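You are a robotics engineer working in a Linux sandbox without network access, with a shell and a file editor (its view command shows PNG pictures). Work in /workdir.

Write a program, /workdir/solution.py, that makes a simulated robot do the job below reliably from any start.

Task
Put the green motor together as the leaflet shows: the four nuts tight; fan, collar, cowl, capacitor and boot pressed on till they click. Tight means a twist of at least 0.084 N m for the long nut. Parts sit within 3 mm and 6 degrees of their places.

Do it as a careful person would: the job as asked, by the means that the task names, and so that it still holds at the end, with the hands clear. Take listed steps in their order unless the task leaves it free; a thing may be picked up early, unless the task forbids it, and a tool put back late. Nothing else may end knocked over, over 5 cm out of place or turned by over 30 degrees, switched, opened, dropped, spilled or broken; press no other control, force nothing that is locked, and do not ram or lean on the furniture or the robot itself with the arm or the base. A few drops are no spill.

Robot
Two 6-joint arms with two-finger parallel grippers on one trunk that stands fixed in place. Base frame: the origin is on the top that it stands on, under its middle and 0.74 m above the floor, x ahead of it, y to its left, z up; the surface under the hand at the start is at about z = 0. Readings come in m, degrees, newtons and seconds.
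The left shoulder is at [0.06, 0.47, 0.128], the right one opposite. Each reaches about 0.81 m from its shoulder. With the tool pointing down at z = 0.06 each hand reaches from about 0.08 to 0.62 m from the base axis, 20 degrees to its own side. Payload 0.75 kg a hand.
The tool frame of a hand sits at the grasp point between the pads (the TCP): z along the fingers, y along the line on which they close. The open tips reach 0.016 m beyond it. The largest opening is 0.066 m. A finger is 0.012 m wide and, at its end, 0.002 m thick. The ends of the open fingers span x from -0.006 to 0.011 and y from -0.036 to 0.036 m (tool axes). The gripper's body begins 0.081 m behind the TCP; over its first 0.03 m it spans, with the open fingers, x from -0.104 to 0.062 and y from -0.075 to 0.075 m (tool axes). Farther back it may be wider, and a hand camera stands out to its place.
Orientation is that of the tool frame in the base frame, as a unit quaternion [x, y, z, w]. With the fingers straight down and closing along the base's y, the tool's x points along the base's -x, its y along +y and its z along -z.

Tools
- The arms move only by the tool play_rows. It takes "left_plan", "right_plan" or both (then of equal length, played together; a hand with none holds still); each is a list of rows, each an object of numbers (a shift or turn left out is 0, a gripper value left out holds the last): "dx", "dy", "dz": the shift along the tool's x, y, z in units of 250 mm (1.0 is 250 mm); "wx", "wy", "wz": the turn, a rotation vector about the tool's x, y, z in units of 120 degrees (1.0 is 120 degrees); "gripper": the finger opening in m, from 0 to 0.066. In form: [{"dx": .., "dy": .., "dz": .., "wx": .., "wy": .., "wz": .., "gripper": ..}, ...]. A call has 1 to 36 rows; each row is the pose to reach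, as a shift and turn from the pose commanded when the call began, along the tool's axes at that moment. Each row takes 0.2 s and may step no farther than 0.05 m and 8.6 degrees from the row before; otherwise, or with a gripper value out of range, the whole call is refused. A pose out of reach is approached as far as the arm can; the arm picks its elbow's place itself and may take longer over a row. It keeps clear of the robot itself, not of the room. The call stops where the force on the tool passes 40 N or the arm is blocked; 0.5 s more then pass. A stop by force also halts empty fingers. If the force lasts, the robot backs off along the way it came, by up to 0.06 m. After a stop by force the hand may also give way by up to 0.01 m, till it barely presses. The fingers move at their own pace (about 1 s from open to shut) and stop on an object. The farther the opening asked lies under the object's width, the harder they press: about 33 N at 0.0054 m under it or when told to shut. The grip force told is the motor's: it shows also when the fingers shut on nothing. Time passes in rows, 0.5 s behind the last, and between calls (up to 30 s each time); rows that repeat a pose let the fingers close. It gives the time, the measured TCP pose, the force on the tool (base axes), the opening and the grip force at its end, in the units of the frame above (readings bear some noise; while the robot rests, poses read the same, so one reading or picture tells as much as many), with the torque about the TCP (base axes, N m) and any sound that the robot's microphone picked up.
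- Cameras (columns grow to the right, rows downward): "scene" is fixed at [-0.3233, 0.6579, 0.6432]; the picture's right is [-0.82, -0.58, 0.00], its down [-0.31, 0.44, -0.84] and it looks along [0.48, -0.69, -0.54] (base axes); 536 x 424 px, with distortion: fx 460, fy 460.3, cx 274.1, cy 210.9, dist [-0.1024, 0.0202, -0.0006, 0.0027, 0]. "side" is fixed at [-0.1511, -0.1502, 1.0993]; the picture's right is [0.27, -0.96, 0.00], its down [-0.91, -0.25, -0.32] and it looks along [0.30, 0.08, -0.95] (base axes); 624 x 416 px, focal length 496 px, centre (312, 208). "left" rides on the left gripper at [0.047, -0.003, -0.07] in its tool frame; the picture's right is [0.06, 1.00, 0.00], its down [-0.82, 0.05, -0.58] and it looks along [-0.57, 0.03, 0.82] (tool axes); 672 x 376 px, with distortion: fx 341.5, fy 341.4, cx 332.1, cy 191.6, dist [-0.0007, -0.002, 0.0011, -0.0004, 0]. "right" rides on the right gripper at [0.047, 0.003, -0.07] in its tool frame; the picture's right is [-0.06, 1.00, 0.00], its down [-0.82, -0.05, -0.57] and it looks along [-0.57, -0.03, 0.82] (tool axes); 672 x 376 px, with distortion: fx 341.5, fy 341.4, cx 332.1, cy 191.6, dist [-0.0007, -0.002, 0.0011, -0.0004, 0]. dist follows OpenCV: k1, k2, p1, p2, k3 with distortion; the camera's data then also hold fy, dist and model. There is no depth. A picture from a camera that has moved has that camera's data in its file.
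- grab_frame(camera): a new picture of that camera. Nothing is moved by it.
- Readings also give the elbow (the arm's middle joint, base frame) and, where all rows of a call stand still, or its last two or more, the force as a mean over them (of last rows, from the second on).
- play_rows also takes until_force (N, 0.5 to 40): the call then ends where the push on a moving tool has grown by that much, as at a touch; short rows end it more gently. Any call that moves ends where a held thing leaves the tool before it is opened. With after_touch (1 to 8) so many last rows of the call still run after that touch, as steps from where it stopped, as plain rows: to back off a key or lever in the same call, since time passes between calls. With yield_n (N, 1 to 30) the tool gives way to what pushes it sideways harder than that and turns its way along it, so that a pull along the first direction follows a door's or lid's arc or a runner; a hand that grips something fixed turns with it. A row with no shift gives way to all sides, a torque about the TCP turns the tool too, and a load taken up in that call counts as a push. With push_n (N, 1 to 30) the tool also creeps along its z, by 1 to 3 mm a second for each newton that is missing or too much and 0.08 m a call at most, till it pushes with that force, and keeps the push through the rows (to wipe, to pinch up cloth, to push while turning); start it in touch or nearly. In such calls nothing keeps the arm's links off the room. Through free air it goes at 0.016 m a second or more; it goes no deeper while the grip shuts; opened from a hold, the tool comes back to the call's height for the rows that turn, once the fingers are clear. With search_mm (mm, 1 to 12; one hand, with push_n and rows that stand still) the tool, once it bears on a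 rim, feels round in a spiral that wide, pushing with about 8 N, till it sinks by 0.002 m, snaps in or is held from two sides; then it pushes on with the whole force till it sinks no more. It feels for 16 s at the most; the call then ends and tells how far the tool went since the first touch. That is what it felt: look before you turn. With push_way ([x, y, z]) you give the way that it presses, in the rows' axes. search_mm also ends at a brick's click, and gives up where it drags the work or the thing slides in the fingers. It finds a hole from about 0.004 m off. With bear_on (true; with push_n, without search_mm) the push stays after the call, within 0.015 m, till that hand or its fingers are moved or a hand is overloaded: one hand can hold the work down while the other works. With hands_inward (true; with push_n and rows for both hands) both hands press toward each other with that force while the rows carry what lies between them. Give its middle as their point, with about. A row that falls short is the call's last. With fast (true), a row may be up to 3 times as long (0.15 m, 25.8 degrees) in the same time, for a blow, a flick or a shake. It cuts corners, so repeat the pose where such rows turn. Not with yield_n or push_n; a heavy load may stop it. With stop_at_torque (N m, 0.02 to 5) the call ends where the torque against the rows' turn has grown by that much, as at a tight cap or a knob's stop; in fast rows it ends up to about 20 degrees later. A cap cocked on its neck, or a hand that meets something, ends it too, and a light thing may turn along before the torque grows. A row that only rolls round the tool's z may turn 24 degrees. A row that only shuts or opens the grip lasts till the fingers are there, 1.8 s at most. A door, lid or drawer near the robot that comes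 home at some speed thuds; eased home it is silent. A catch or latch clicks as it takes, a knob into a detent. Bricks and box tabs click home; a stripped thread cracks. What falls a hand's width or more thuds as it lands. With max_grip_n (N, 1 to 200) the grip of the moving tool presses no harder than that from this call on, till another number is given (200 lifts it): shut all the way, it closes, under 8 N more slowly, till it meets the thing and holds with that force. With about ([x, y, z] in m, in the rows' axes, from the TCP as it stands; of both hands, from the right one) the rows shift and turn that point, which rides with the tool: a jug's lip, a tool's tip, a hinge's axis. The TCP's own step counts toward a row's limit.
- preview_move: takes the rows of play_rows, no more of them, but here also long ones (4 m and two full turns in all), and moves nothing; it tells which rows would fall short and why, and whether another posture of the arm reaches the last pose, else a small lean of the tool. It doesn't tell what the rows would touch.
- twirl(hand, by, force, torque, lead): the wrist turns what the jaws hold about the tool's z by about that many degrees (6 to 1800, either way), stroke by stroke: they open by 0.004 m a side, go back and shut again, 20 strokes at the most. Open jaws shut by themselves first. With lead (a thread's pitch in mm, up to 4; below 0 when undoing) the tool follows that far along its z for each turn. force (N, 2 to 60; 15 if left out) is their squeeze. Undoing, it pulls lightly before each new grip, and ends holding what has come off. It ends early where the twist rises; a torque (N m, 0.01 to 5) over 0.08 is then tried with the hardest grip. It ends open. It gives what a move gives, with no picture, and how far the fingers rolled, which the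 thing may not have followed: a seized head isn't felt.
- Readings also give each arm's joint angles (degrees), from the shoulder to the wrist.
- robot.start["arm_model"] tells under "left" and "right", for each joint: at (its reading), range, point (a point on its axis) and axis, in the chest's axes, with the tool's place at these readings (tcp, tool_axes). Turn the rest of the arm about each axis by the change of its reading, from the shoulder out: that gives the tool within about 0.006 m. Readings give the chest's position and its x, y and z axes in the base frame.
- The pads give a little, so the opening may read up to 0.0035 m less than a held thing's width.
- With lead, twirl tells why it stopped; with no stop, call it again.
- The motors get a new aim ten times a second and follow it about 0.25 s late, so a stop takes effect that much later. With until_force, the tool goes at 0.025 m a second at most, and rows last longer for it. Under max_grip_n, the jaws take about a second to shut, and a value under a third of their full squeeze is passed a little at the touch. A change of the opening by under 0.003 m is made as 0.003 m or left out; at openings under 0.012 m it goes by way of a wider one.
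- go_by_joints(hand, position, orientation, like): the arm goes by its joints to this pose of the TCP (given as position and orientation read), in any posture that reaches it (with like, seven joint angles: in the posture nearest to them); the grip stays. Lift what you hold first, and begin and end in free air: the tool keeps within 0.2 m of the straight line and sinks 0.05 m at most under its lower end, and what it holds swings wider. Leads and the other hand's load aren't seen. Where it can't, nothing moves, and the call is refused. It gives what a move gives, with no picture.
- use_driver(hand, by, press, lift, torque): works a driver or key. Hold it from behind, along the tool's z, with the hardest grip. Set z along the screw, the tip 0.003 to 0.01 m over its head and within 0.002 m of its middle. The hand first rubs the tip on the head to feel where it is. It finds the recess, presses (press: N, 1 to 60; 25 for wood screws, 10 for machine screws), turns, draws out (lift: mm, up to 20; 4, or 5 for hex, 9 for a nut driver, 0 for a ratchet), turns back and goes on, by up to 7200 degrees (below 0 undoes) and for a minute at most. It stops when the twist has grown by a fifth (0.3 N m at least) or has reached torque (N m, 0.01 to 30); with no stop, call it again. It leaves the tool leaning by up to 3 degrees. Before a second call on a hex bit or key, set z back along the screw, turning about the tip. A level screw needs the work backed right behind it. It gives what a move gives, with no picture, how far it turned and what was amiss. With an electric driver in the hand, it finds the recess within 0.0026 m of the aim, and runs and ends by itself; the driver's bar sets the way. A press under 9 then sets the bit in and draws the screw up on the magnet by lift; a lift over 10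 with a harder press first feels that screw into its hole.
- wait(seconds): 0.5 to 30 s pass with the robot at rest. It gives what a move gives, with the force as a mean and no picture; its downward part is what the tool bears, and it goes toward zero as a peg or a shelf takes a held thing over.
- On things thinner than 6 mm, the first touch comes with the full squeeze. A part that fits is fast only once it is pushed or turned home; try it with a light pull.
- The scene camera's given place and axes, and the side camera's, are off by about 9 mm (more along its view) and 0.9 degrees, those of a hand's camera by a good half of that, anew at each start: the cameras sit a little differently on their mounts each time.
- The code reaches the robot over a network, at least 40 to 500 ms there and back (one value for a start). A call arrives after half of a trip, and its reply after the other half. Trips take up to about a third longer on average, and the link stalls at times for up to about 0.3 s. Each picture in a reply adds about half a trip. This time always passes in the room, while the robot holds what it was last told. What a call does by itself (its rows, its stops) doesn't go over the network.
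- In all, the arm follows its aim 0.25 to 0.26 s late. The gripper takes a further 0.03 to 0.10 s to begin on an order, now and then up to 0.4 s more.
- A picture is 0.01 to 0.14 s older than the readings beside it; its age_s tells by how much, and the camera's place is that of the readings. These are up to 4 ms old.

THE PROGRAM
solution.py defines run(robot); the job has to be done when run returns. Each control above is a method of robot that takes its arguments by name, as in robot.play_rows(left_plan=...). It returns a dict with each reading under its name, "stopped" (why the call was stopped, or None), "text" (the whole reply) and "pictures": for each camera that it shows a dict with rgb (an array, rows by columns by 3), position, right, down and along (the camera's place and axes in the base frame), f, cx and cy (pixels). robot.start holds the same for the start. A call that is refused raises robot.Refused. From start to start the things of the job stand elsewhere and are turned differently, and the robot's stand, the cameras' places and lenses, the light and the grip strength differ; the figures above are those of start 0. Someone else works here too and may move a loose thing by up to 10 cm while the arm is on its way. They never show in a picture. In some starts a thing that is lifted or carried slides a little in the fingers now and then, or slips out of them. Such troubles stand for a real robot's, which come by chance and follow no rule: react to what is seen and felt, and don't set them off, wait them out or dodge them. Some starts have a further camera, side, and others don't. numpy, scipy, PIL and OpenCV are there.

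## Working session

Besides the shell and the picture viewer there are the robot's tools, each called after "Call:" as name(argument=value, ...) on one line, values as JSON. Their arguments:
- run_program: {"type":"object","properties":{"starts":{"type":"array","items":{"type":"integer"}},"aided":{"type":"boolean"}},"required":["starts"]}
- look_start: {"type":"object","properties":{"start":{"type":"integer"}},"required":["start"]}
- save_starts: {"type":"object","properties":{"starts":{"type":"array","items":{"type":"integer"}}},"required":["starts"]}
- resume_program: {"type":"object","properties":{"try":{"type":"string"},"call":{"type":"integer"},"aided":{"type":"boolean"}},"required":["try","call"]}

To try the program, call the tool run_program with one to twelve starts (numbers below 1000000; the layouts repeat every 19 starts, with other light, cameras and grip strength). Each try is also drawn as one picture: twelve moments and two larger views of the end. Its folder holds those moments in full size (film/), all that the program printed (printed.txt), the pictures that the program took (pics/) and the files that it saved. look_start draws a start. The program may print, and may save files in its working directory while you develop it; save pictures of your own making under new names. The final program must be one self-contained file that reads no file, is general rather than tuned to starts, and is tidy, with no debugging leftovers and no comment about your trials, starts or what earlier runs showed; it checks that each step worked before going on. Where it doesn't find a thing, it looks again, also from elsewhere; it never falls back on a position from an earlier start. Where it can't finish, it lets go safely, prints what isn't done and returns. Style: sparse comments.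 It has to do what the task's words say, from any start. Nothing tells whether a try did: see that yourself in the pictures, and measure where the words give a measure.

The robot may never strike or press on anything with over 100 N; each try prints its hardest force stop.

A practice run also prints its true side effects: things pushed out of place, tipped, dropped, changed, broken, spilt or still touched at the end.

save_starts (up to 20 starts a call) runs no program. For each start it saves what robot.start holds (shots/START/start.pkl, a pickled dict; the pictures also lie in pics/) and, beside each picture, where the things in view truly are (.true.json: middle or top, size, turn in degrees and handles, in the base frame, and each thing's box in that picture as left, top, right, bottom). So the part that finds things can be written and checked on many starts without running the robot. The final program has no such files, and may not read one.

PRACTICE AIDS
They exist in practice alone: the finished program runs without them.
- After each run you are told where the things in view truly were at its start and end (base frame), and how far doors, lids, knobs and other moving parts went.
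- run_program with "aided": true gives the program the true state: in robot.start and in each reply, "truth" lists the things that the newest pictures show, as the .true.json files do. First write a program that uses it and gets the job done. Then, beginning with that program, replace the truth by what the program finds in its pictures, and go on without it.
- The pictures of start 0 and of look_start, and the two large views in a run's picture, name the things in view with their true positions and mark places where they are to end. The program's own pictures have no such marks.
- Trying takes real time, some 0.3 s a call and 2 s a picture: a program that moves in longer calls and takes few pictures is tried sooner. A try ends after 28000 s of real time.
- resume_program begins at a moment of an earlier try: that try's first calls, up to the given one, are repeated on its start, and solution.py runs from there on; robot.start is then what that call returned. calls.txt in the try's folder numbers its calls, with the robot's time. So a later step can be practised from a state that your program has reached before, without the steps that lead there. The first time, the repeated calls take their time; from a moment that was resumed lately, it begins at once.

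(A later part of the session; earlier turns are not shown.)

View /workdir/v/a.png

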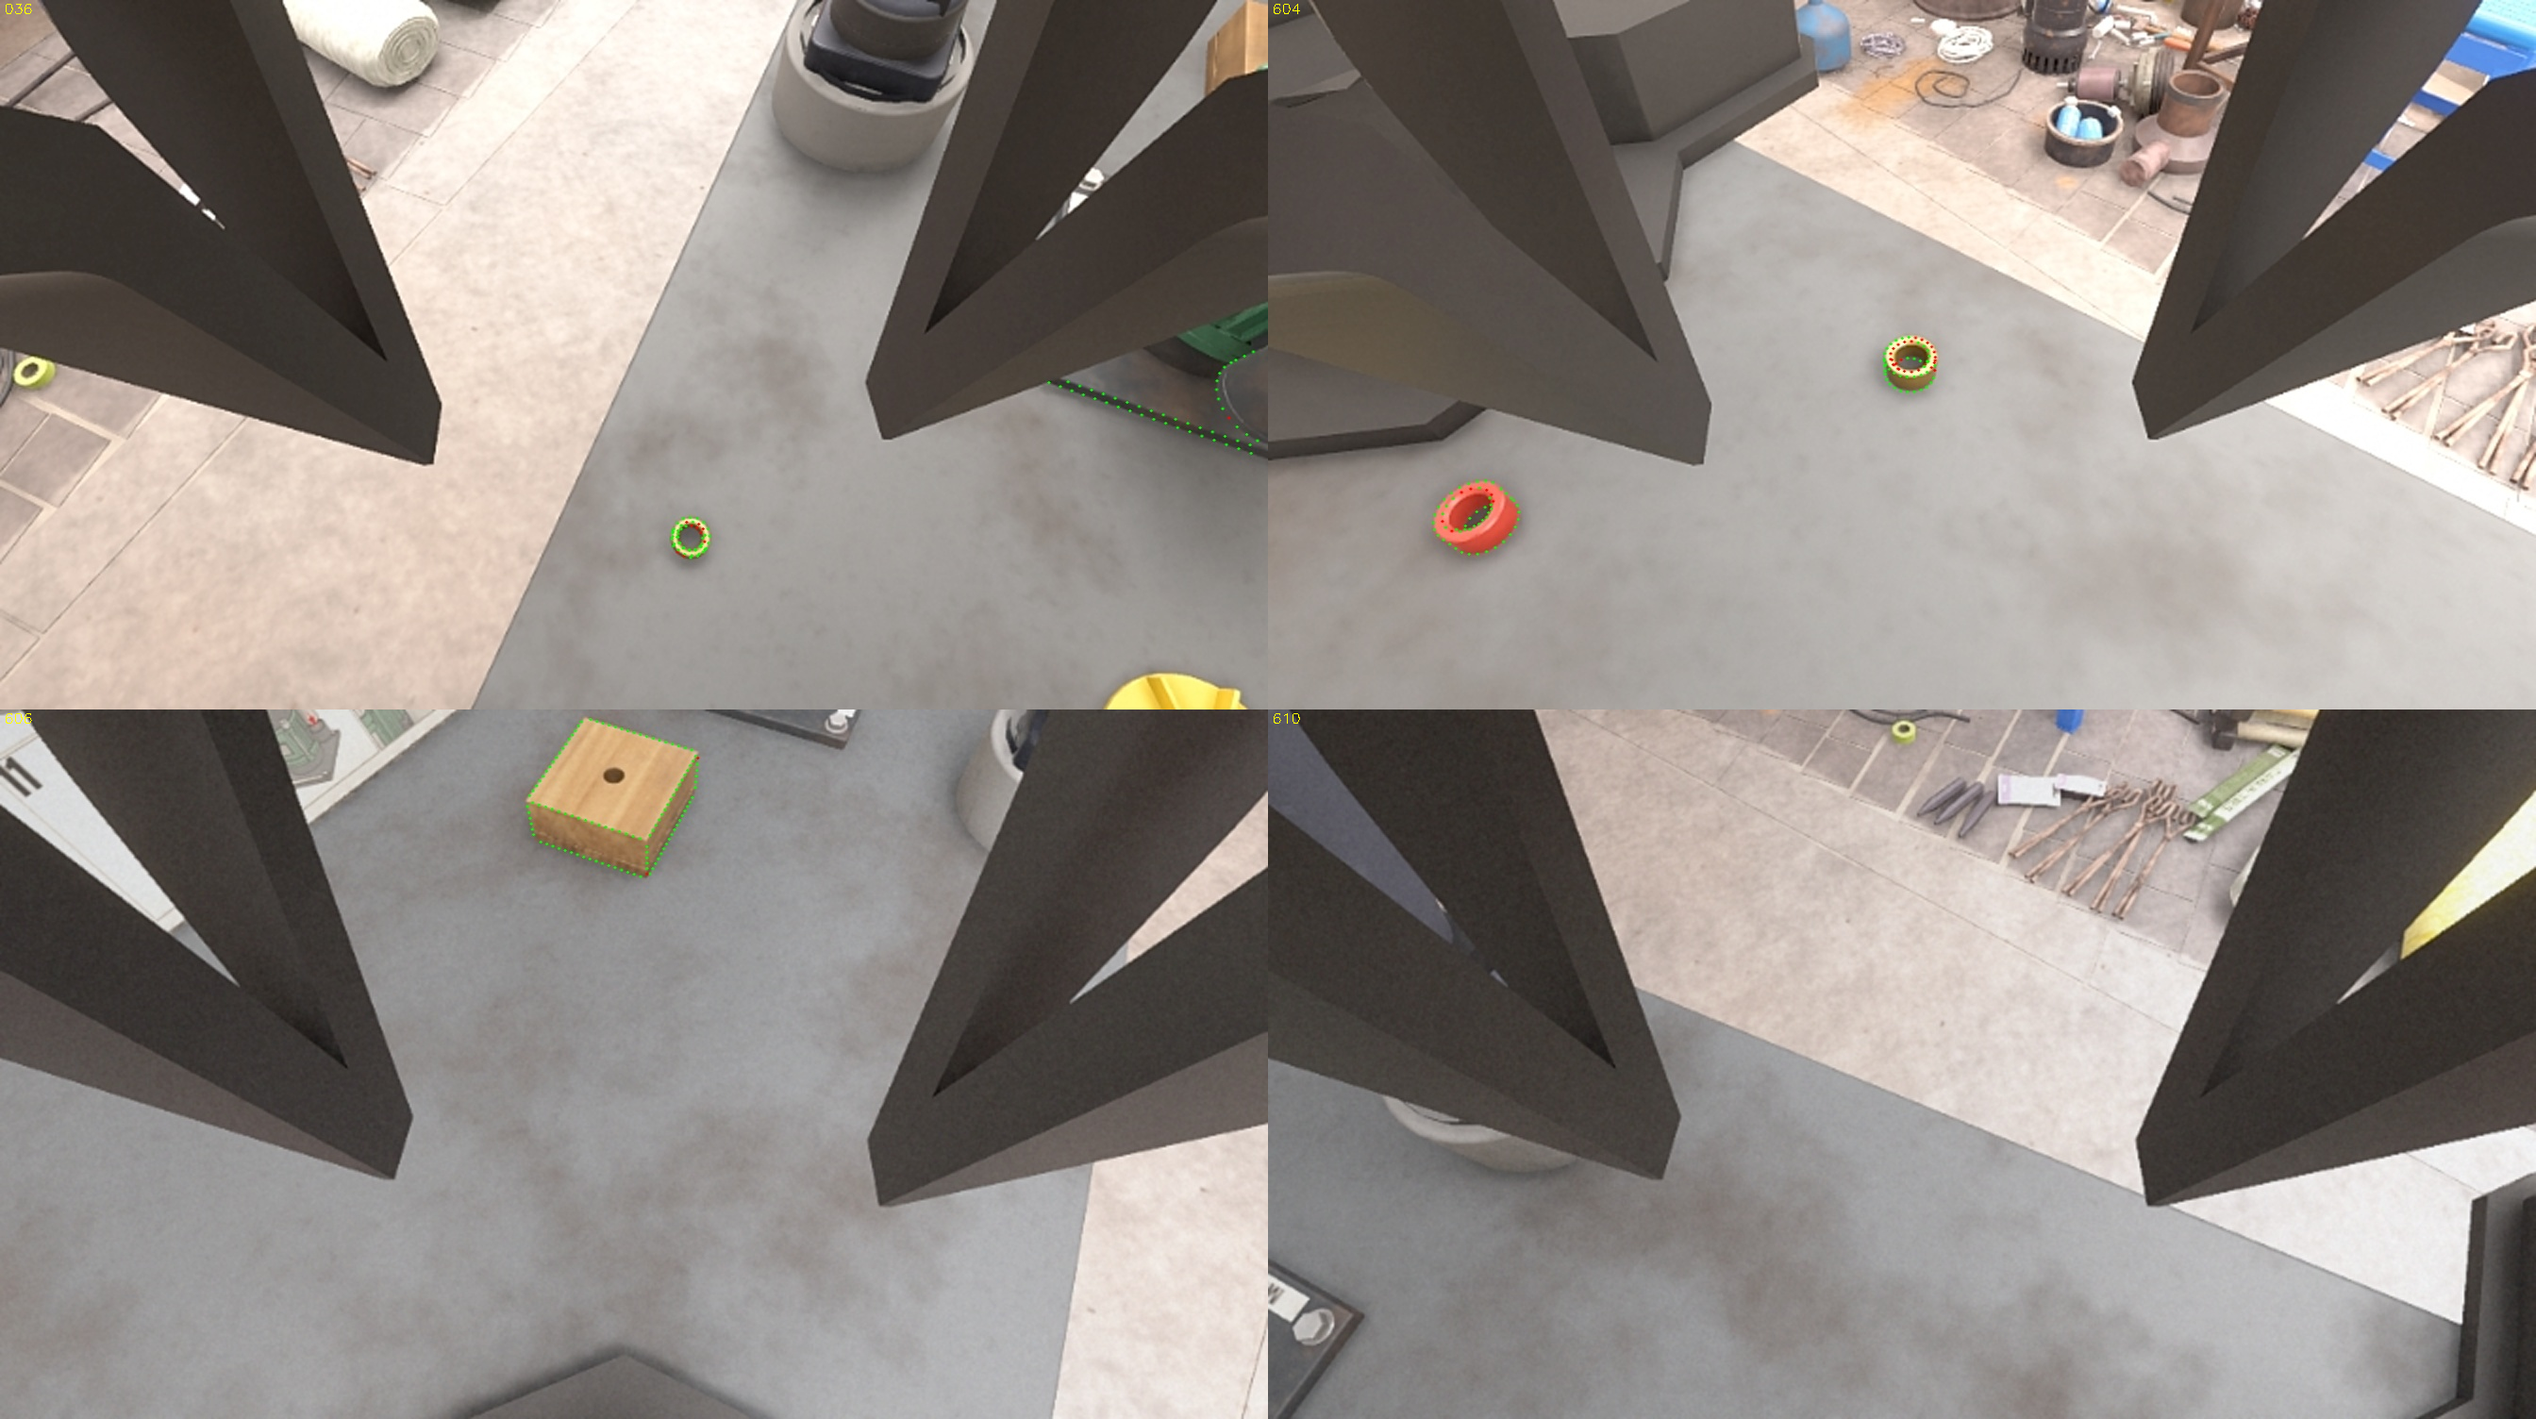

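View /workdir/v/b.png

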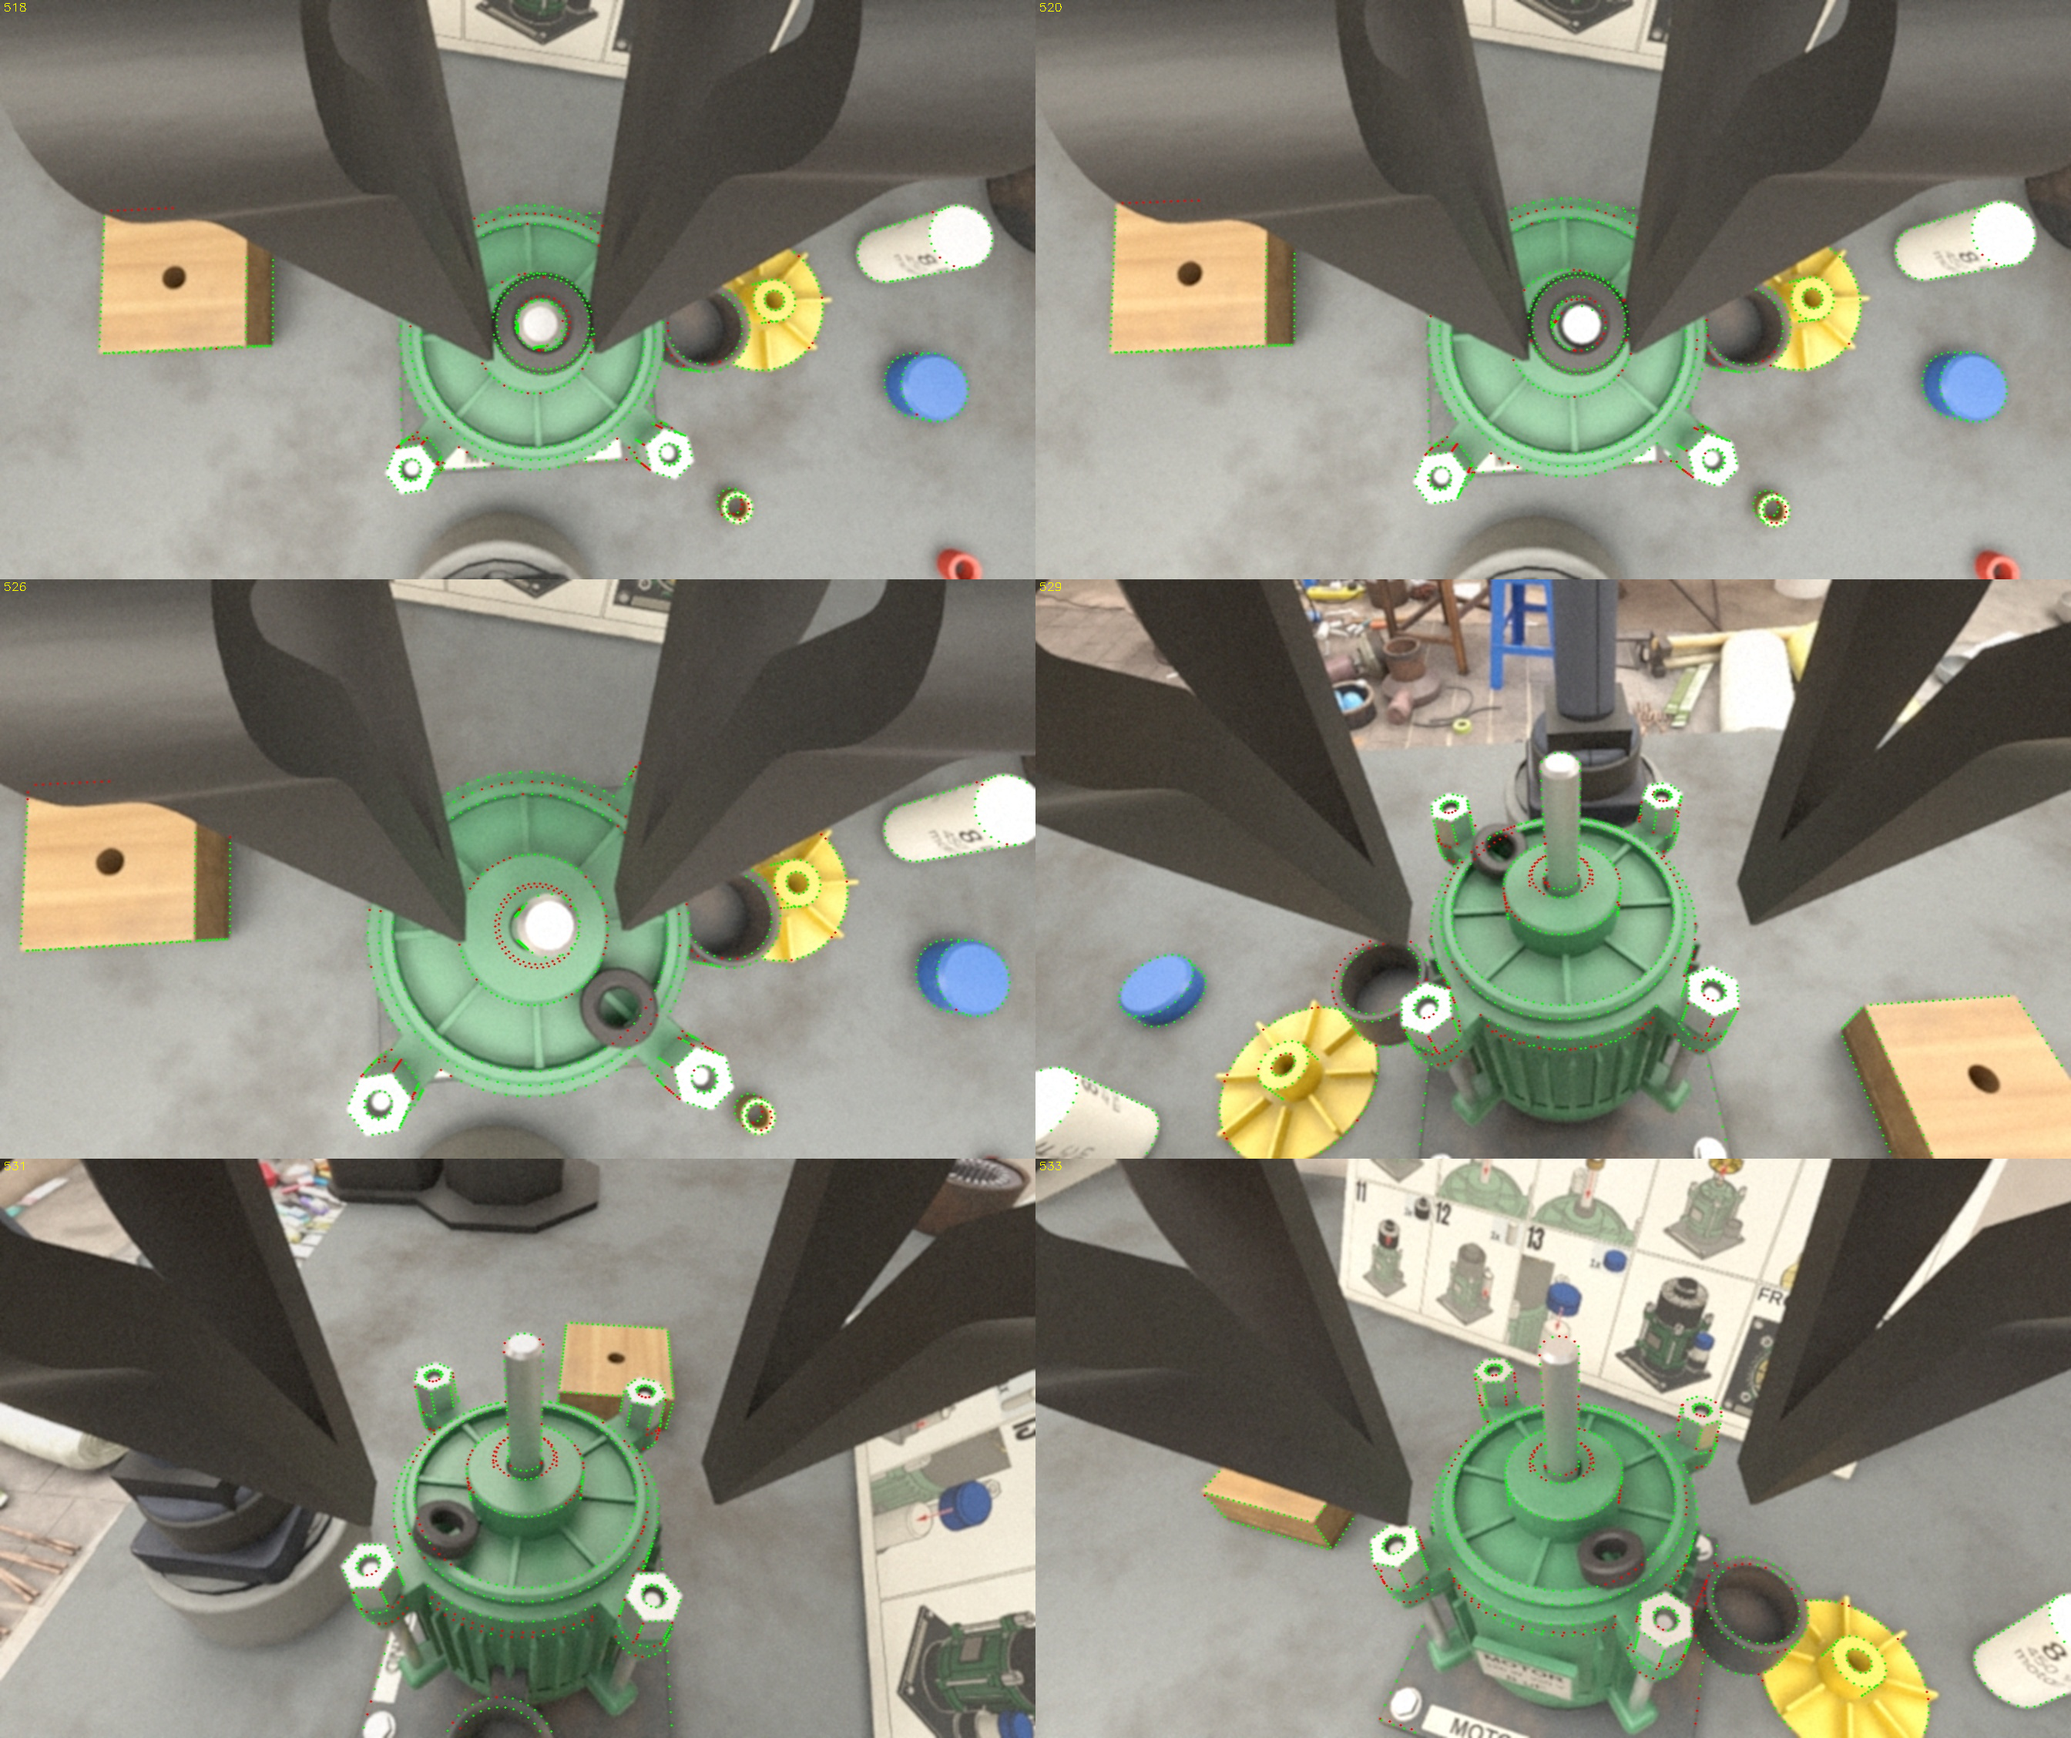

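```bash
cd /workdir; cat src/c_parts.py
```

```text
# ---------------------------------------------------------------- the hand and the parts

SHARP = 1
PAD = 3.5
TIP = 16.0
STUD_RADIUS = 56.0
STUD_ANGLES = (45, 135, 225, 315)
STUD_TOP = 125.5
PLATE, PLATE_TOP = 67.5, 6.2
RIM_TOP = 105.5
CUP_RADIUS = 73.0
CUP_TOP = 73.3
CUP_FLOOR = 54.0
ROTOR_HOME, ROTOR_IN_BLOCK = 14.0, 8.0
SHAFT_TOP = 179.0


@lru_cache
def fingers(width):
    """What the two fingers fill at this opening, in the tool's frame."""
    blade = [(-1.6, 0, 16), (8.8, 0, 16), (-1.6, 2, 16), (8.8, 2, 16), (17, 4, -30), (17, 23.5, -30),
             (-20.2, 5.1, -35), (-20.2, 24, -35)]
    root = [(x, y, z) for x in (-22, 18) for y, z in ((5, -30), (24, -30), (42, -66), (42, -81), (5, -81))]
    return [Block([(x, way * (y + width / 2), z) for x, y, z in part]) for part in (blade, root) for way in (-1, 1)]


def finger_edges(width):
    """Thin slices whose outlines are those of the fingers' ends."""
    face = [(8.8, 0, 16), (-1.6, 0, 16), (15.2, 18.4, -20), (-20.2, 5.1, -35)]
    return [Wire(np.array(face) * [1, way, 1] + [0, way * width / 2, 0], ((0, 1), (0, 2), (1, 3))) for way in (-1, 1)]


def cuboid(xs, ys, zs):
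    return Block(list(itertools.product(xs, ys, zs)))


BODY = [cuboid((-34, 34), (-76, 76), (-130, -81)), cuboid((0, 70), (-26, 26), (-111, -62)),
        cuboid((-110, 0), (-36, 36), (-180, -84)), cuboid((-45, 62), (-55, 55), (-235, -110))]
MAST = [Lathe((0, 0), (50, 0), (50, 46), (43, 48), (43, 72), (35, 75), (35, 120), (0, 120)),
        Block([p + c for p in around(28, range(0, 360, 45)) for c in ([0, 0, 100], [-160, 0, 565])])]
PEDESTALS = [solid for y in (-470, 470) for solid in (
    Lathe((0, 0), (105, 0), (105, 8), (70, 10), (0, 10), at=(60, y)),
    Lathe((0, 10), (70, 10), (70, 85), (58, 88), (58, 165), (0, 165), at=(60, y)),
    cuboid((-140, 0), (y - 52, y + 52), (0, 70)))]


class Kind:
    """A sort of thing, with its origin under its middle.

    paint lists coloured bands as (colour, inner radius, outer radius, height); width is what the
    fingers close on, tips the height at which their ends do it, and period the turn after which
    it looks the same (0 if it is round).
    """

    def __init__(self, name, solids, paint, width=0.0, tips=0.0, period=0, mass=0.0, gap=6.0, pad=PAD, squeeze=200):
        self.name, self.solids, self.paint, self.width, self.tips = name, solids, paint, width, tips
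        self.period, self.mass, self.pad, self.squeeze = period, mass, pad, squeeze
        self.spots = [(colour, np.vstack([around(r, range(0, 360, 24), z) for r in np.linspace(inner, outer, 3)]))
                      for colour, inner, outer, z in paint]
        self.cloud = cloud(solids, gap)
        self.height = self.cloud[:, 2].max()
        self.radius = norm(self.cloud[:, :2], axis=1).max()
        self.middle = (self.cloud.min(0) + self.cloud.max(0)) / 2
        self.size = norm(self.cloud - self.middle, axis=1).max()
        self.base, self.turned, self.on_side, self.hold, self.wall = self, pose(), False, 0.0, 0.0
        self.lying = self.inverted = self.twin = None


class Stance(Kind):
    """A part that is not upright. turned is its own frame in this one; twin is what it may be mistaken for."""

    def __init__(self, base, turned, paint, width, tips, period):
        super().__init__(base.name, [Turned(solid, turned) for solid in base.solids], [paint], width or base.width, tips,
                         period, base.mass, squeeze=base.squeeze)
        self.base, self.turned = base, turned


class Lying(Stance):
    """A part on its side, with its top toward x. centre and hold are heights on the upright part."""

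    def __init__(self, base, colour, level, centre, hold=None, width=None, period=180):
        paint = (colour, 0, centre, 1.5 * level) if level > 40 else (colour, 0, 0.5 * min(level, centre), 2 * level)
        super().__init__(base, pose((-centre, 0, level), ry(90)), paint, width, level - 1 - level / 8, period)
        if level > 40:
            self.spots = [(colour, self.cloud[::15])]
        base.lying, self.on_side, self.hold = self, True, (hold or centre) - centre
        self.twin = self if period == 360 else None


class Inverted(Stance):
    """A part on its head. One that is too wide for the fingers is taken by its wall."""

    def __init__(self, base, paint, tips, wall=0.0):
        super().__init__(base, pose(base.height * UP, ry(180)), paint, 3.0 * bool(wall), tips, 0)
        base.inverted, base.twin, self.twin, self.wall = self, self, base, wall


def lug(angle, start, half, low, high):
    corners = np.array([(x, y, 0) for x in (start, STUD_RADIUS - 2) for y in (-half, half)])
    return prism(corners @ rz(angle).T, low, high + 0.3, seen=False)


def housing_solids():
    solids = [Lathe((23.1, 30), (45.3, 30), (45.3, RIM_TOP, SHARP), (40.1, RIM_TOP, SHARP), (40.1, 94.8),
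                    (23.1, 94.8, SHARP)),
              Lathe((0, 6), (36, 6), (36, 28), (50, 28), (50, 99), (46, 99), (46, 92), (22, 92), (22, 34), (0, 34),
                    seen=False),
              Lathe((28, 94), (38, 94), (38, 104), (28, 104), seen=False),
              box(PLATE, PLATE, 0, PLATE_TOP),
              prism([(x, y) for x in (-65.5, -54.5) for y in (-49, 49)], 6, 7.1, seen=False)]
    for angle in STUD_ANGLES:
        at = around(STUD_RADIUS, angle)
        solids.append(Lathe((0, RIM_TOP), (3, RIM_TOP), (3, STUD_TOP - 0.6), (2.4, STUD_TOP), (0, STUD_TOP), at=at))
        solids.append(Lathe((0, 28), (7, 28), (7, 38), (3, 38), (3, 97), (7, 97), (7, RIM_TOP), (0, RIM_TOP),
                            at=at, seen=False))
        solids.append(lug(angle, 43, 6.5, 97, RIM_TOP))
        solids.append(Lathe((0, 6), (6.8, 6), (5.8, 11.8), (0, 11.8), at=around(82.7, angle), seen=False))
    return solids


def shield_solids():
    solids = [Lathe((13, 0), (44.9, 0), (44.9, 8.4, SHARP), (40.8, 8.4), (40.8, 12.8, SHARP), (39.8, 13.8),
                    (37, 13.8, SHARP), (37, 9), (18.8, 9), (18.8, 23.2, SHARP), (18, 24), (5.9, 24, SHARP),
                    (5.9, 18.2), (13, 18.2))]
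    for angle in STUD_ANGLES:
        solids.append(Lathe((3.55, 0), (7.85, 0), (7.85, 8.3, SHARP), (7.35, 8.8), (3.55, 8.8, SHARP),
                            at=around(STUD_RADIUS, angle)))
        solids.append(lug(angle, 42, 6.5, 0, 8.4))
    return solids


HOUSING = Kind("housing", housing_solids(), [("copper", 29, 36, 104), ("green", 41.5, 44, RIM_TOP)], period=90)
CUP = Kind("cup", [Lathe((0, 48.3), (18.8, 48.3), (18.8, CUP_TOP, SHARP), (15.7, CUP_TOP, SHARP), (15.7, CUP_FLOOR),
                         (0, CUP_FLOOR))], [])
BLOCK = Kind("block", [box(36, 36, 0, 29.5)], [("wood", 16, 33, 29.5)], period=90)
LEAFLET = Kind("leaflet", [Block([(x, y, z) for y in (-210, 210) for x, z in ((0, 0), (135, 265), (138, 263), (3, 0))]),
                           prism([(3, -210), (3, 210), (193, -210), (193, 210)], 0, 2)], [], gap=14)
ROTOR = Kind("rotor", [Lathe((0, 0), (5, 0), (5, 21), (13, 21), (13, 29), (7, 29), (7, 31), (19.7, 31),
                             (22.5, 36.5, SHARP), (22.5, 78.5, SHARP), (19.7, 84.3, SHARP), (7, 84.3),
                             (7, 91.5, SHARP), (5, 91.5), (5, 164), (4, 165), (0, 165))],
             [("grey", 9, 18, 84.3)], 10, 115, mass=0.8)
STAND = Kind("stand", BLOCK.solids + [Turned(ROTOR.solids[0], pose(ROTOR_IN_BLOCK * UP))], BLOCK.paint, period=90)
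SLINGER = Kind("slinger", [Lathe((6.2, 0), (15, 0), (15, 5.35), (12.4, 8), (6.5, 8), (5.2, 6.8, SHARP), (5.2, 0.8))],
               [("white", 8.3, 12, 8)], 30, 2)
BEARING = Kind("bearing", [Lathe((5.9, 0), (13, 0), (13, 7.15, SHARP), (12.15, 8), (10.95, 7.5, SHARP),
                                 (7.4, 7.5, SHARP), (6.4, 8), (5.35, 6.95, SHARP), (5.35, 0.15))],
               [("pink", 8.3, 9.8, 7.6), ("grey", 11.8, 12.2, 8)], 26, 2)
SHIELD = Kind("end shield", shield_solids(), [("green", 8, 17, 24), ("green", 21, 35, 9)], 37.5, 15, period=90, mass=0.1)
NUT = Kind("nut", [prism(around(7.68, range(30, 390, 60)), 0, 14.2),
                   Lathe((3, 0), (3.5, 0), (3.5, 14.19), (3, 14.3, SHARP))], [("steel", 4.2, 5.6, 14)], 13, 6.5, period=60, pad=0.5)
SEAL = Kind("dust seal", [Lathe((5.4, 0), (9.15, 0), (10, 0.85), (10, 7.15), (9.15, 8, SHARP), (5.85, 8),
                                (5.45, 6.7, SHARP))], [("black", 6.5, 8.8, 8)], 20, 2.4, squeeze=4)
SPACER = Kind("spacer", [Lathe((5.6, 0), (7.95, 0), (7.95, 7.8, SHARP), (7.75, 8), (6.05, 8, SHARP), (5.6, 7.3))],
              [("brass", 6.1, 7.4, 8)], 16, 2)
FAN = Kind("fan", [Lathe((5.2, 0), (37, 0), (37, 2.4), (11, 2.4), (11, 22, SHARP), (5.2, 22, SHARP))],
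           [("yellow", 13, 34, 2.4)], 22, 13)
COLLAR = Kind("collar", [Lathe((5.3, 0), (8.5, 0), (8.5, 8.5), (8, 9), (6.15, 9, SHARP), (5.3, 8.3))],
              [("red", 6.2, 7.8, 9)], 17, 2.5)
COWL = Kind("cowl", [Lathe((42.5, 0), (44, 0), (44, 50), (43, 50.8), (41.7, 50.8, SHARP), (41.7, 49.2),
                           (22, 49.2), (22, 67.3), (21, 68.5), (0, 68.5), (0, 48), (42.5, 48))],
            [("black", 23, 41, 49.5)], 44, 54, mass=0.08)
CAPACITOR = Kind("capacitor", [Lathe((0, 0), (3.2, 0, SHARP), (8.2, 0, SHARP), (10.6, 0, SHARP), (13.3, 0), (15, 1.7, SHARP),
                                     (15, 54.3, SHARP), (13.3, 56), (0, 56))],
                 [("white", 0, 12, 56)], 30, 42, mass=0.05)
BOOT = Kind("boot", [Lathe((16.4, 0), (17.7, 0), (18, 0.3), (18, 13.3, SHARP), (16, 15), (0, 15), (0, 11.2),
                           (15.4, 11.2, SHARP), (15.4, 1, SHARP))],
            [("blue", 0, 15, 15)], 36, 5, squeeze=8)
LYING = (Lying(NUT, "steel", 6.65, 7.1, width=15), Lying(SLINGER, "white", 15, 3, period=360),
         Lying(BEARING, "steel", 13, 4), Lying(SEAL, "black", 10, 4), Lying(SPACER, "brass", 8, 4),
         Lying(COLLAR, "red", 8.5, 4.5), Lying(CAPACITOR, "white", 15, 28, 38, period=360),
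         Lying(BOOT, "blue", 18, 7.5, period=360), Lying(COWL, "black", 44, 25, 57, period=360),
         Lying(ROTOR, "black", 22.5, 58, 122, period=360))
INVERTED = (Inverted(SLINGER, ("white", 8.3, 12, 8), 2), Inverted(CAPACITOR, ("white", 4.5, 7, 56), 42),
            Inverted(BOOT, ("blue", 0, 15, 15), 5), Inverted(COWL, ("black", 23, 41, 68.5), 58, 43))
```

```bash
cd /workdir; cat src/d_view.py
```

```text
# ---------------------------------------------------------------- pictures

BENCH_TINT = np.array([0.95, 1.0, 1.05])
# hue, its tolerance, and the ramps of saturation and brightness
COLOURS = {"copper": (20, 8, (0.3, 0.5), (0.3, 0.5)), "green": (147, 22, (0.14, 0.24), (0.2, 0.4)),
           "wood": (30, 7, (0.2, 0.3), (0.5, 0.7)), "yellow": (50, 9, (0.2, 0.38), (0.9, 1.2)),
           "brass": (45, 12, (0.06, 0.2), (0.4, 0.6)), "red": (2, 10, (0.25, 0.4), (0.7, 1.0)),
           "pink": (2, 16, (0.08, 0.2), (0.6, 0.9)), "blue": (220, 12, (0.28, 0.42), (0.7, 1.0)),
           "white": (0, 180, (0.3, 0.2), (1.15, 1.35)), "black": (0, 180, (0.5, 0.35), (0.92, 0.72)),
           "steel": (0, 180, (0.3, 0.18), (0.95, 1.25)), "grey": (0, 180, (0.35, 0.25), (0.5, 0.7))}


def on_bench(points):
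    return (np.abs(points[..., 0] - 155) < 295) & (np.abs(points[..., 1]) < 535)


class View:
    """One picture with its lens. Points are given in the camera's own frame."""

    def __init__(self, picture):
        self.rgb = np.asarray(picture["rgb"])
        self.size = np.array(self.rgb.shape[1::-1])
        self.focal = np.array([picture["f"], picture.get("fy", picture["f"])], float)
        self.centre = np.array([picture["cx"], picture["cy"]], float)
        self.lens = np.array(picture.get("dist", [0] * 5), float)
        axes = np.array([picture["right"], picture["down"], picture["along"]], float).T
        self.told = pose(1000 * np.asarray(picture["position"]), Rotation.from_matrix(axes).as_matrix())
        self.camera = self.told
        self.screens, self.clutter, self.fits, self.doubts = [], [], {}, {}

    def bend(self, flat):
        x, y = flat[..., 0], flat[..., 1]
        k1, k2, p1, p2, k3 = self.lens
        r = np.minimum(x * x + y * y, 2.0)
        gain = 1 + r * (k1 + r * (k2 + r * k3))
        return np.stack([x * gain + 2 * p1 * x * y + p2 * (r + 2 * x * x),
                         y * gain + p1 * (r + 2 * y * y) + 2 * p2 * x * y], -1)

    def project(self, points):
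        return self.bend(points[..., :2] / np.maximum(points[..., 2:], 1e-3)) * self.focal + self.centre

    def pixels(self, points):
        """Where points of the base frame show."""
        return self.project(carry(inverse(self.camera), points))

    def rays(self, pixels):
        bent = (np.asarray(pixels, float) - self.centre) / self.focal
        flat = bent
        for _ in range(6):
            flat = flat + bent - self.bend(flat)
        return unit(np.concatenate([flat, np.ones_like(flat[..., :1])], -1)) @ self.camera[:3, :3].T

    def on_level(self, pixels, z):
        rays, eye = self.rays(pixels), self.camera[:3, 3]
        return eye + rays * (z - eye[2]) / np.minimum(rays[..., 2:], -1e-3)

    def inside(self, pixels, margin=3):
        return ((pixels > margin) & (pixels < self.size - 1 - margin)).all(-1)

    @property
    @lru_cache(1)
    def image(self):
        return cv2.GaussianBlur(self.rgb.astype(np.float32), (0, 0), 0.7)

    def sample(self, pixels):
        grid = np.asarray(pixels, np.float32)
        grid = grid[None] if grid.ndim == 2 else grid
        values = cv2.remap(self.image, grid[..., 0], grid[..., 1], cv2.INTER_LINEAR, borderMode=cv2.BORDER_REPLICATE)
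        return values.reshape(np.shape(pixels)[:-1] + (3,))

    @property
    @lru_cache(1)
    def gaps(self):
        """For twelve directions, each pixel's distance from the nearest edge that runs that way."""
        grey = self.image.mean(-1, keepdims=True)
        layers = np.dstack([grey, 1.4 * (self.image - grey)])
        dx, dy = cv2.Sobel(layers, -1, 1, 0), cv2.Sobel(layers, -1, 0, 1)
        best = (dx ** 2 + dy ** 2).argmax(-1)[..., None]
        slope = np.concatenate([np.take_along_axis(d, best, -1) for d in (dx, dy)], -1)
        lines = cv2.Canny(slope[..., 0].astype(np.int16), slope[..., 1].astype(np.int16), 20, 36, L2gradient=True) > 0
        bins = [direction_bins(slope, shift) for shift in (-1, 0, 1)]
        return np.array([cv2.distanceTransform(np.uint8(~(lines & np.any([b == k for b in bins], 0))), cv2.DIST_L2, 3)
                         for k in range(12)])

    def cover(self, shapes, margin=0):
        """The pixels that these shapes, placed in the camera's frame, may cover."""
        mask = np.zeros(self.rgb.shape[:2], np.uint8)
        for solids, place in shapes:
            for solid in solids:
                points = carry(place, solid.hull)
                points = points[points[:, 2] > 0.25 * norm(points, axis=1)]
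                if len(points) > 2:
                    cv2.fillConvexPoly(mask, cv2.convexHull(np.rint(self.project(points)).astype(np.int32)), 1)
        return cv2.dilate(mask, np.ones((2 * margin + 1,) * 2)) > 0

    @property
    @lru_cache(1)
    def tones(self):
        """Hue, saturation and brightness, taken against the bench top."""
        rows, columns = np.mgrid[:self.size[1], :self.size[0]].astype(np.float32)
        grid = np.dstack([columns, rows])[4::8, 4::8]
        floor = self.on_level(grid, 0)
        bare = ~self.cover(self.screens, 4)[4::8, 4::8] & on_bench(floor)
        values = self.image[4::8, 4::8] + 1
        bare &= np.ptp(values, axis=-1) < 0.3 * values.max(-1)
        bare &= ~self.cover(self.clutter)[4::8, 4::8]
        if bare.sum() < 40:
            bare[:] = True
        values = np.log(values[bare])
        x, y = columns / len(rows[0]) - 0.5, rows / len(rows[0]) - 0.3
        terms = np.dstack([1 + 0 * x, x, y, x * x, x * y, y * y])
        known, level = terms[4::8, 4::8][bare], values.mean(1)
        base, surface = np.median(level), np.zeros(6)
        for _ in range(5):
            weight = 1 / (1 + ((level - base - known @ surface) / 0.07) ** 2) ** 2
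            surface = np.linalg.solve(known.T @ (weight[:, None] * known) + 0.1 * np.eye(6),
                                      known.T @ (weight * (level - base)))
        cast = np.average(values - level[:, None], 0, weight) - np.log(BENCH_TINT)
        light = np.exp(np.float32(base) + (terms @ np.float32(surface)).clip(-0.3, 0.3))
        return cv2.split(cv2.cvtColor(self.image / light[..., None] / np.float32(np.exp(cast)), cv2.COLOR_RGB2HSV))

    @lru_cache(12)
    def colour(self, name):
        """How well each pixel suits a colour, from 0 to 1."""
        hue, saturation, brightness = self.tones
        middle, width, (s0, s1), (b0, b1) = COLOURS[name]
        return ramp(np.abs(wrap(hue - middle)), width + 6, width) * ramp(saturation, s0, s1) * ramp(brightness, b0, b1)

    def edges(self, pixels, normals, reach, pitch=0.5):
        """Offsets along the normals at which the colour changes across them, and how strongly."""
        half = int(np.ceil(reach / pitch)) + 2
        steps = pitch * np.arange(-half, half + 1)
        line = pixels[:, None] + steps[None, :, None] * normals[:, None]
        beside = (normals[:, ::-1] * [1, -1])[:, None]
        one, middle, other = (self.sample(line + k * beside) for k in (-1, 0, 1))
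        profile = (one + middle + other) / 3
        across = contrast((profile[:, 2:] - profile[:, :-2]) / (2 * pitch))
        strength = np.sqrt(np.maximum(across - 2 * contrast((one - other)[:, 1:-1] / 2), 0))
        low, mid, high = across[:, :-2] ** 0.5, across[:, 1:-1] ** 0.5, across[:, 2:] ** 0.5
        peak = (mid > low) & (mid >= high) & (strength[:, 1:-1] > 1.5)
        offsets = steps[2:-2] + 0.5 * pitch * (low - high) / np.minimum(low - 2 * mid + high, -1e-6)
        return np.where(peak, offsets, 0), np.where(peak, strength[:, 1:-1], 0)

    def trace(self, solids, place, others=(), spacing=3.5):
        """The visible lines of a shape: its own points, their pixels and the outward normals there."""
        eye = inverse(place)[:3, 3]
        points, tangents, outward = outline(solids, eye, spacing * norm(eye) / self.focal[0])
        seen = carry(place, points)
        pixels = self.project(seen)
        along = unit(self.project(carry(place, points + 0.1 * tangents)) - pixels)
        normals = along[:, ::-1] * [1, -1]
        side = ((self.project(carry(place, points + 0.1 * outward)) - pixels) * normals).sum(1)
        normals *= np.where(side < 0, -1, 1)[:, None]
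        keep = self.inside(pixels) & (seen[:, 2] > 10)
        keep[keep] = ~screened(others, carry(place, points + 0.15 * outward)[keep])
        return points[keep], pixels[keep], normals[keep], keep.mean()


def direction_bins(normals, shift=0.0):
    return np.rint(np.arctan2(normals[..., 1], normals[..., 0]) * 12 / np.pi + shift).astype(int) % 12


def ramp(value, low, high):
    return np.clip((value - low) / (high - low), 0, 1)


def contrast(change):
    grey = change.mean(-1)
    return grey ** 2 + 2 * ((change - grey[..., None]) ** 2).sum(-1)


def screened(others, points):
    """Which points of the camera's frame lie behind these shapes."""
    out = np.zeros(len(points), bool)
    for solids, place in others:
        back = inverse(place)
        out |= hidden(solids, carry(back, points), back[:3, 3])
    return out


class Fit:
    """A shape fitted to the edges of a picture.

    place is its pose in the camera's frame; spread is the covariance of a step in its own axes.
    """

    def __init__(self, view, solids, place, spread, reach=4.0, others=(), start=None):
        self.view, self.solids, self.others = view, solids, others
        self.guess, self.place = place, place if start is None else start
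        self.score, self.count, self.share, self.swell = 0.0, 0, 0.0, 0.0
        prior = np.zeros((7, 7))
        prior[:6, :6] = np.linalg.inv(spread + 1e-6 * np.eye(6))
        prior[6, 6] = 0.25 ** -2
        while self.settle(prior, reach) and reach > 1.6:
            reach = max(1.6, 0.6 * reach)

    def settle(self, prior, reach):
        points, pixels, normals, self.share = self.view.trace(self.solids, self.place, self.others)
        self.points, self.count = points, len(points)
        if self.count < 10:
            self.score = 0.0
            return False
        offsets, strength = self.view.edges(pixels, normals, reach + 1)
        merit = strength / (strength + 8)
        slopes = np.array([((self.view.project(carry(nudged(self.place, n), points)) - pixels) * normals).sum(1)
                           for n in np.eye(6) * 0.05]).T / 0.05
        slopes = np.c_[slopes, np.ones(self.count)]
        start = np.r_[step_between(self.guess, self.place), 0]
        step = np.r_[np.zeros(6), self.swell]
        worth = min(1.0, 40 / self.count) / 0.5 ** 2
        for width in reach * np.array([0.7, 0.6, 0.5, 0.45, 0.45]):
            miss = offsets - (slopes @ step)[:, None]
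            likely = merit * np.exp(-0.5 * (miss / width) ** 2)
            best = np.arange(self.count), likely.argmax(1)
            weight = worth * likely[best] / (likely[best] + 0.15)
            normal = slopes.T @ (weight[:, None] * slopes)
            pull = slopes.T @ (weight * offsets[best])
            step = np.linalg.solve(normal + prior, pull - prior @ start)
        self.hits = (np.abs(offsets[best] - slopes @ step) < 0.9) & (strength[best] > 2)
        self.score = float(np.mean(np.where(self.hits, strength[best] / (strength[best] + 1), 0)))
        self.place, self.swell = nudged(self.place, step[:6]), step[6]
        pull = pull - normal[:, :6] @ step[:6]
        gain = normal[:6, 6] / (normal[6, 6] + prior[6, 6])
        self.information = normal[:6, :6] - np.outer(gain, normal[6, :6])
        self.pull = pull[:6] - gain * pull[6]
        return True


def search(view, solids, place, spread, others=(), paint=None, count=500):
    """Samples poses round a doubtful one; gives the merit and the pose that suits edges and colours best."""
    points, pixels, normals, _ = view.trace(solids, place, others, spacing=4.0)
    if len(points) < 8:
        return 0.0, place
    random = np.random.default_rng(0)
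    chosen = random.permutation(len(points))[:160]
    points, pixels, bins = points[chosen], pixels[chosen], direction_bins(normals[chosen])

    def shown(steps, points):
        moved = points + steps[:, None, :3] + np.cross(np.radians(steps[:, None, 3:]), points)
        where = np.rint(view.project(carry(place, moved))).astype(int).clip(0, view.size - 1)
        return where[..., 1], where[..., 0]

    def rate(steps, width):
        merit = np.exp(-0.5 * (view.gaps[(bins, *shown(steps, points))] / width) ** 2).sum(1) / (len(points) + 4)
        for colour, spots in paint or ():
            merit += 0.6 * view.colour(colour)[shown(steps, spots)].mean(1) / len(paint)
        return merit - 0.004 * ((steps @ prior) * steps).sum(1)

    slopes = np.array([(view.project(carry(nudged(place, n), points)) - pixels).ravel() for n in 0.05 * np.eye(6)])
    stiffness = slopes @ slopes.T / 0.05 ** 2 / len(points)
    prior = np.linalg.inv(spread + 1e-6 * np.eye(6))
    doubt = np.sqrt(np.trace(stiffness @ spread))
    steps = random.normal(size=(4 * count, 6)) @ np.linalg.cholesky(spread + 1e-6 * np.eye(6)).T
    for width in np.geomspace(np.clip(doubt / 4, 1.5, 6), 1.0, 3 + int(min(doubt / 4, 5))):
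        merit = np.concatenate([rate(batch, width) for batch in np.array_split(steps, len(steps) // 300 + 1)])
        best = steps[np.argsort(-merit)[:count // 20]]
        scatter = np.linalg.cholesky(np.linalg.inv(4 * prior + stiffness / (0.7 * width) ** 2))
        steps = np.vstack([best, np.repeat(best, 20, 0) + random.normal(size=(20 * len(best), 6)) @ scatter.T])
    return merit.max(), nudged(place, best[0])
```

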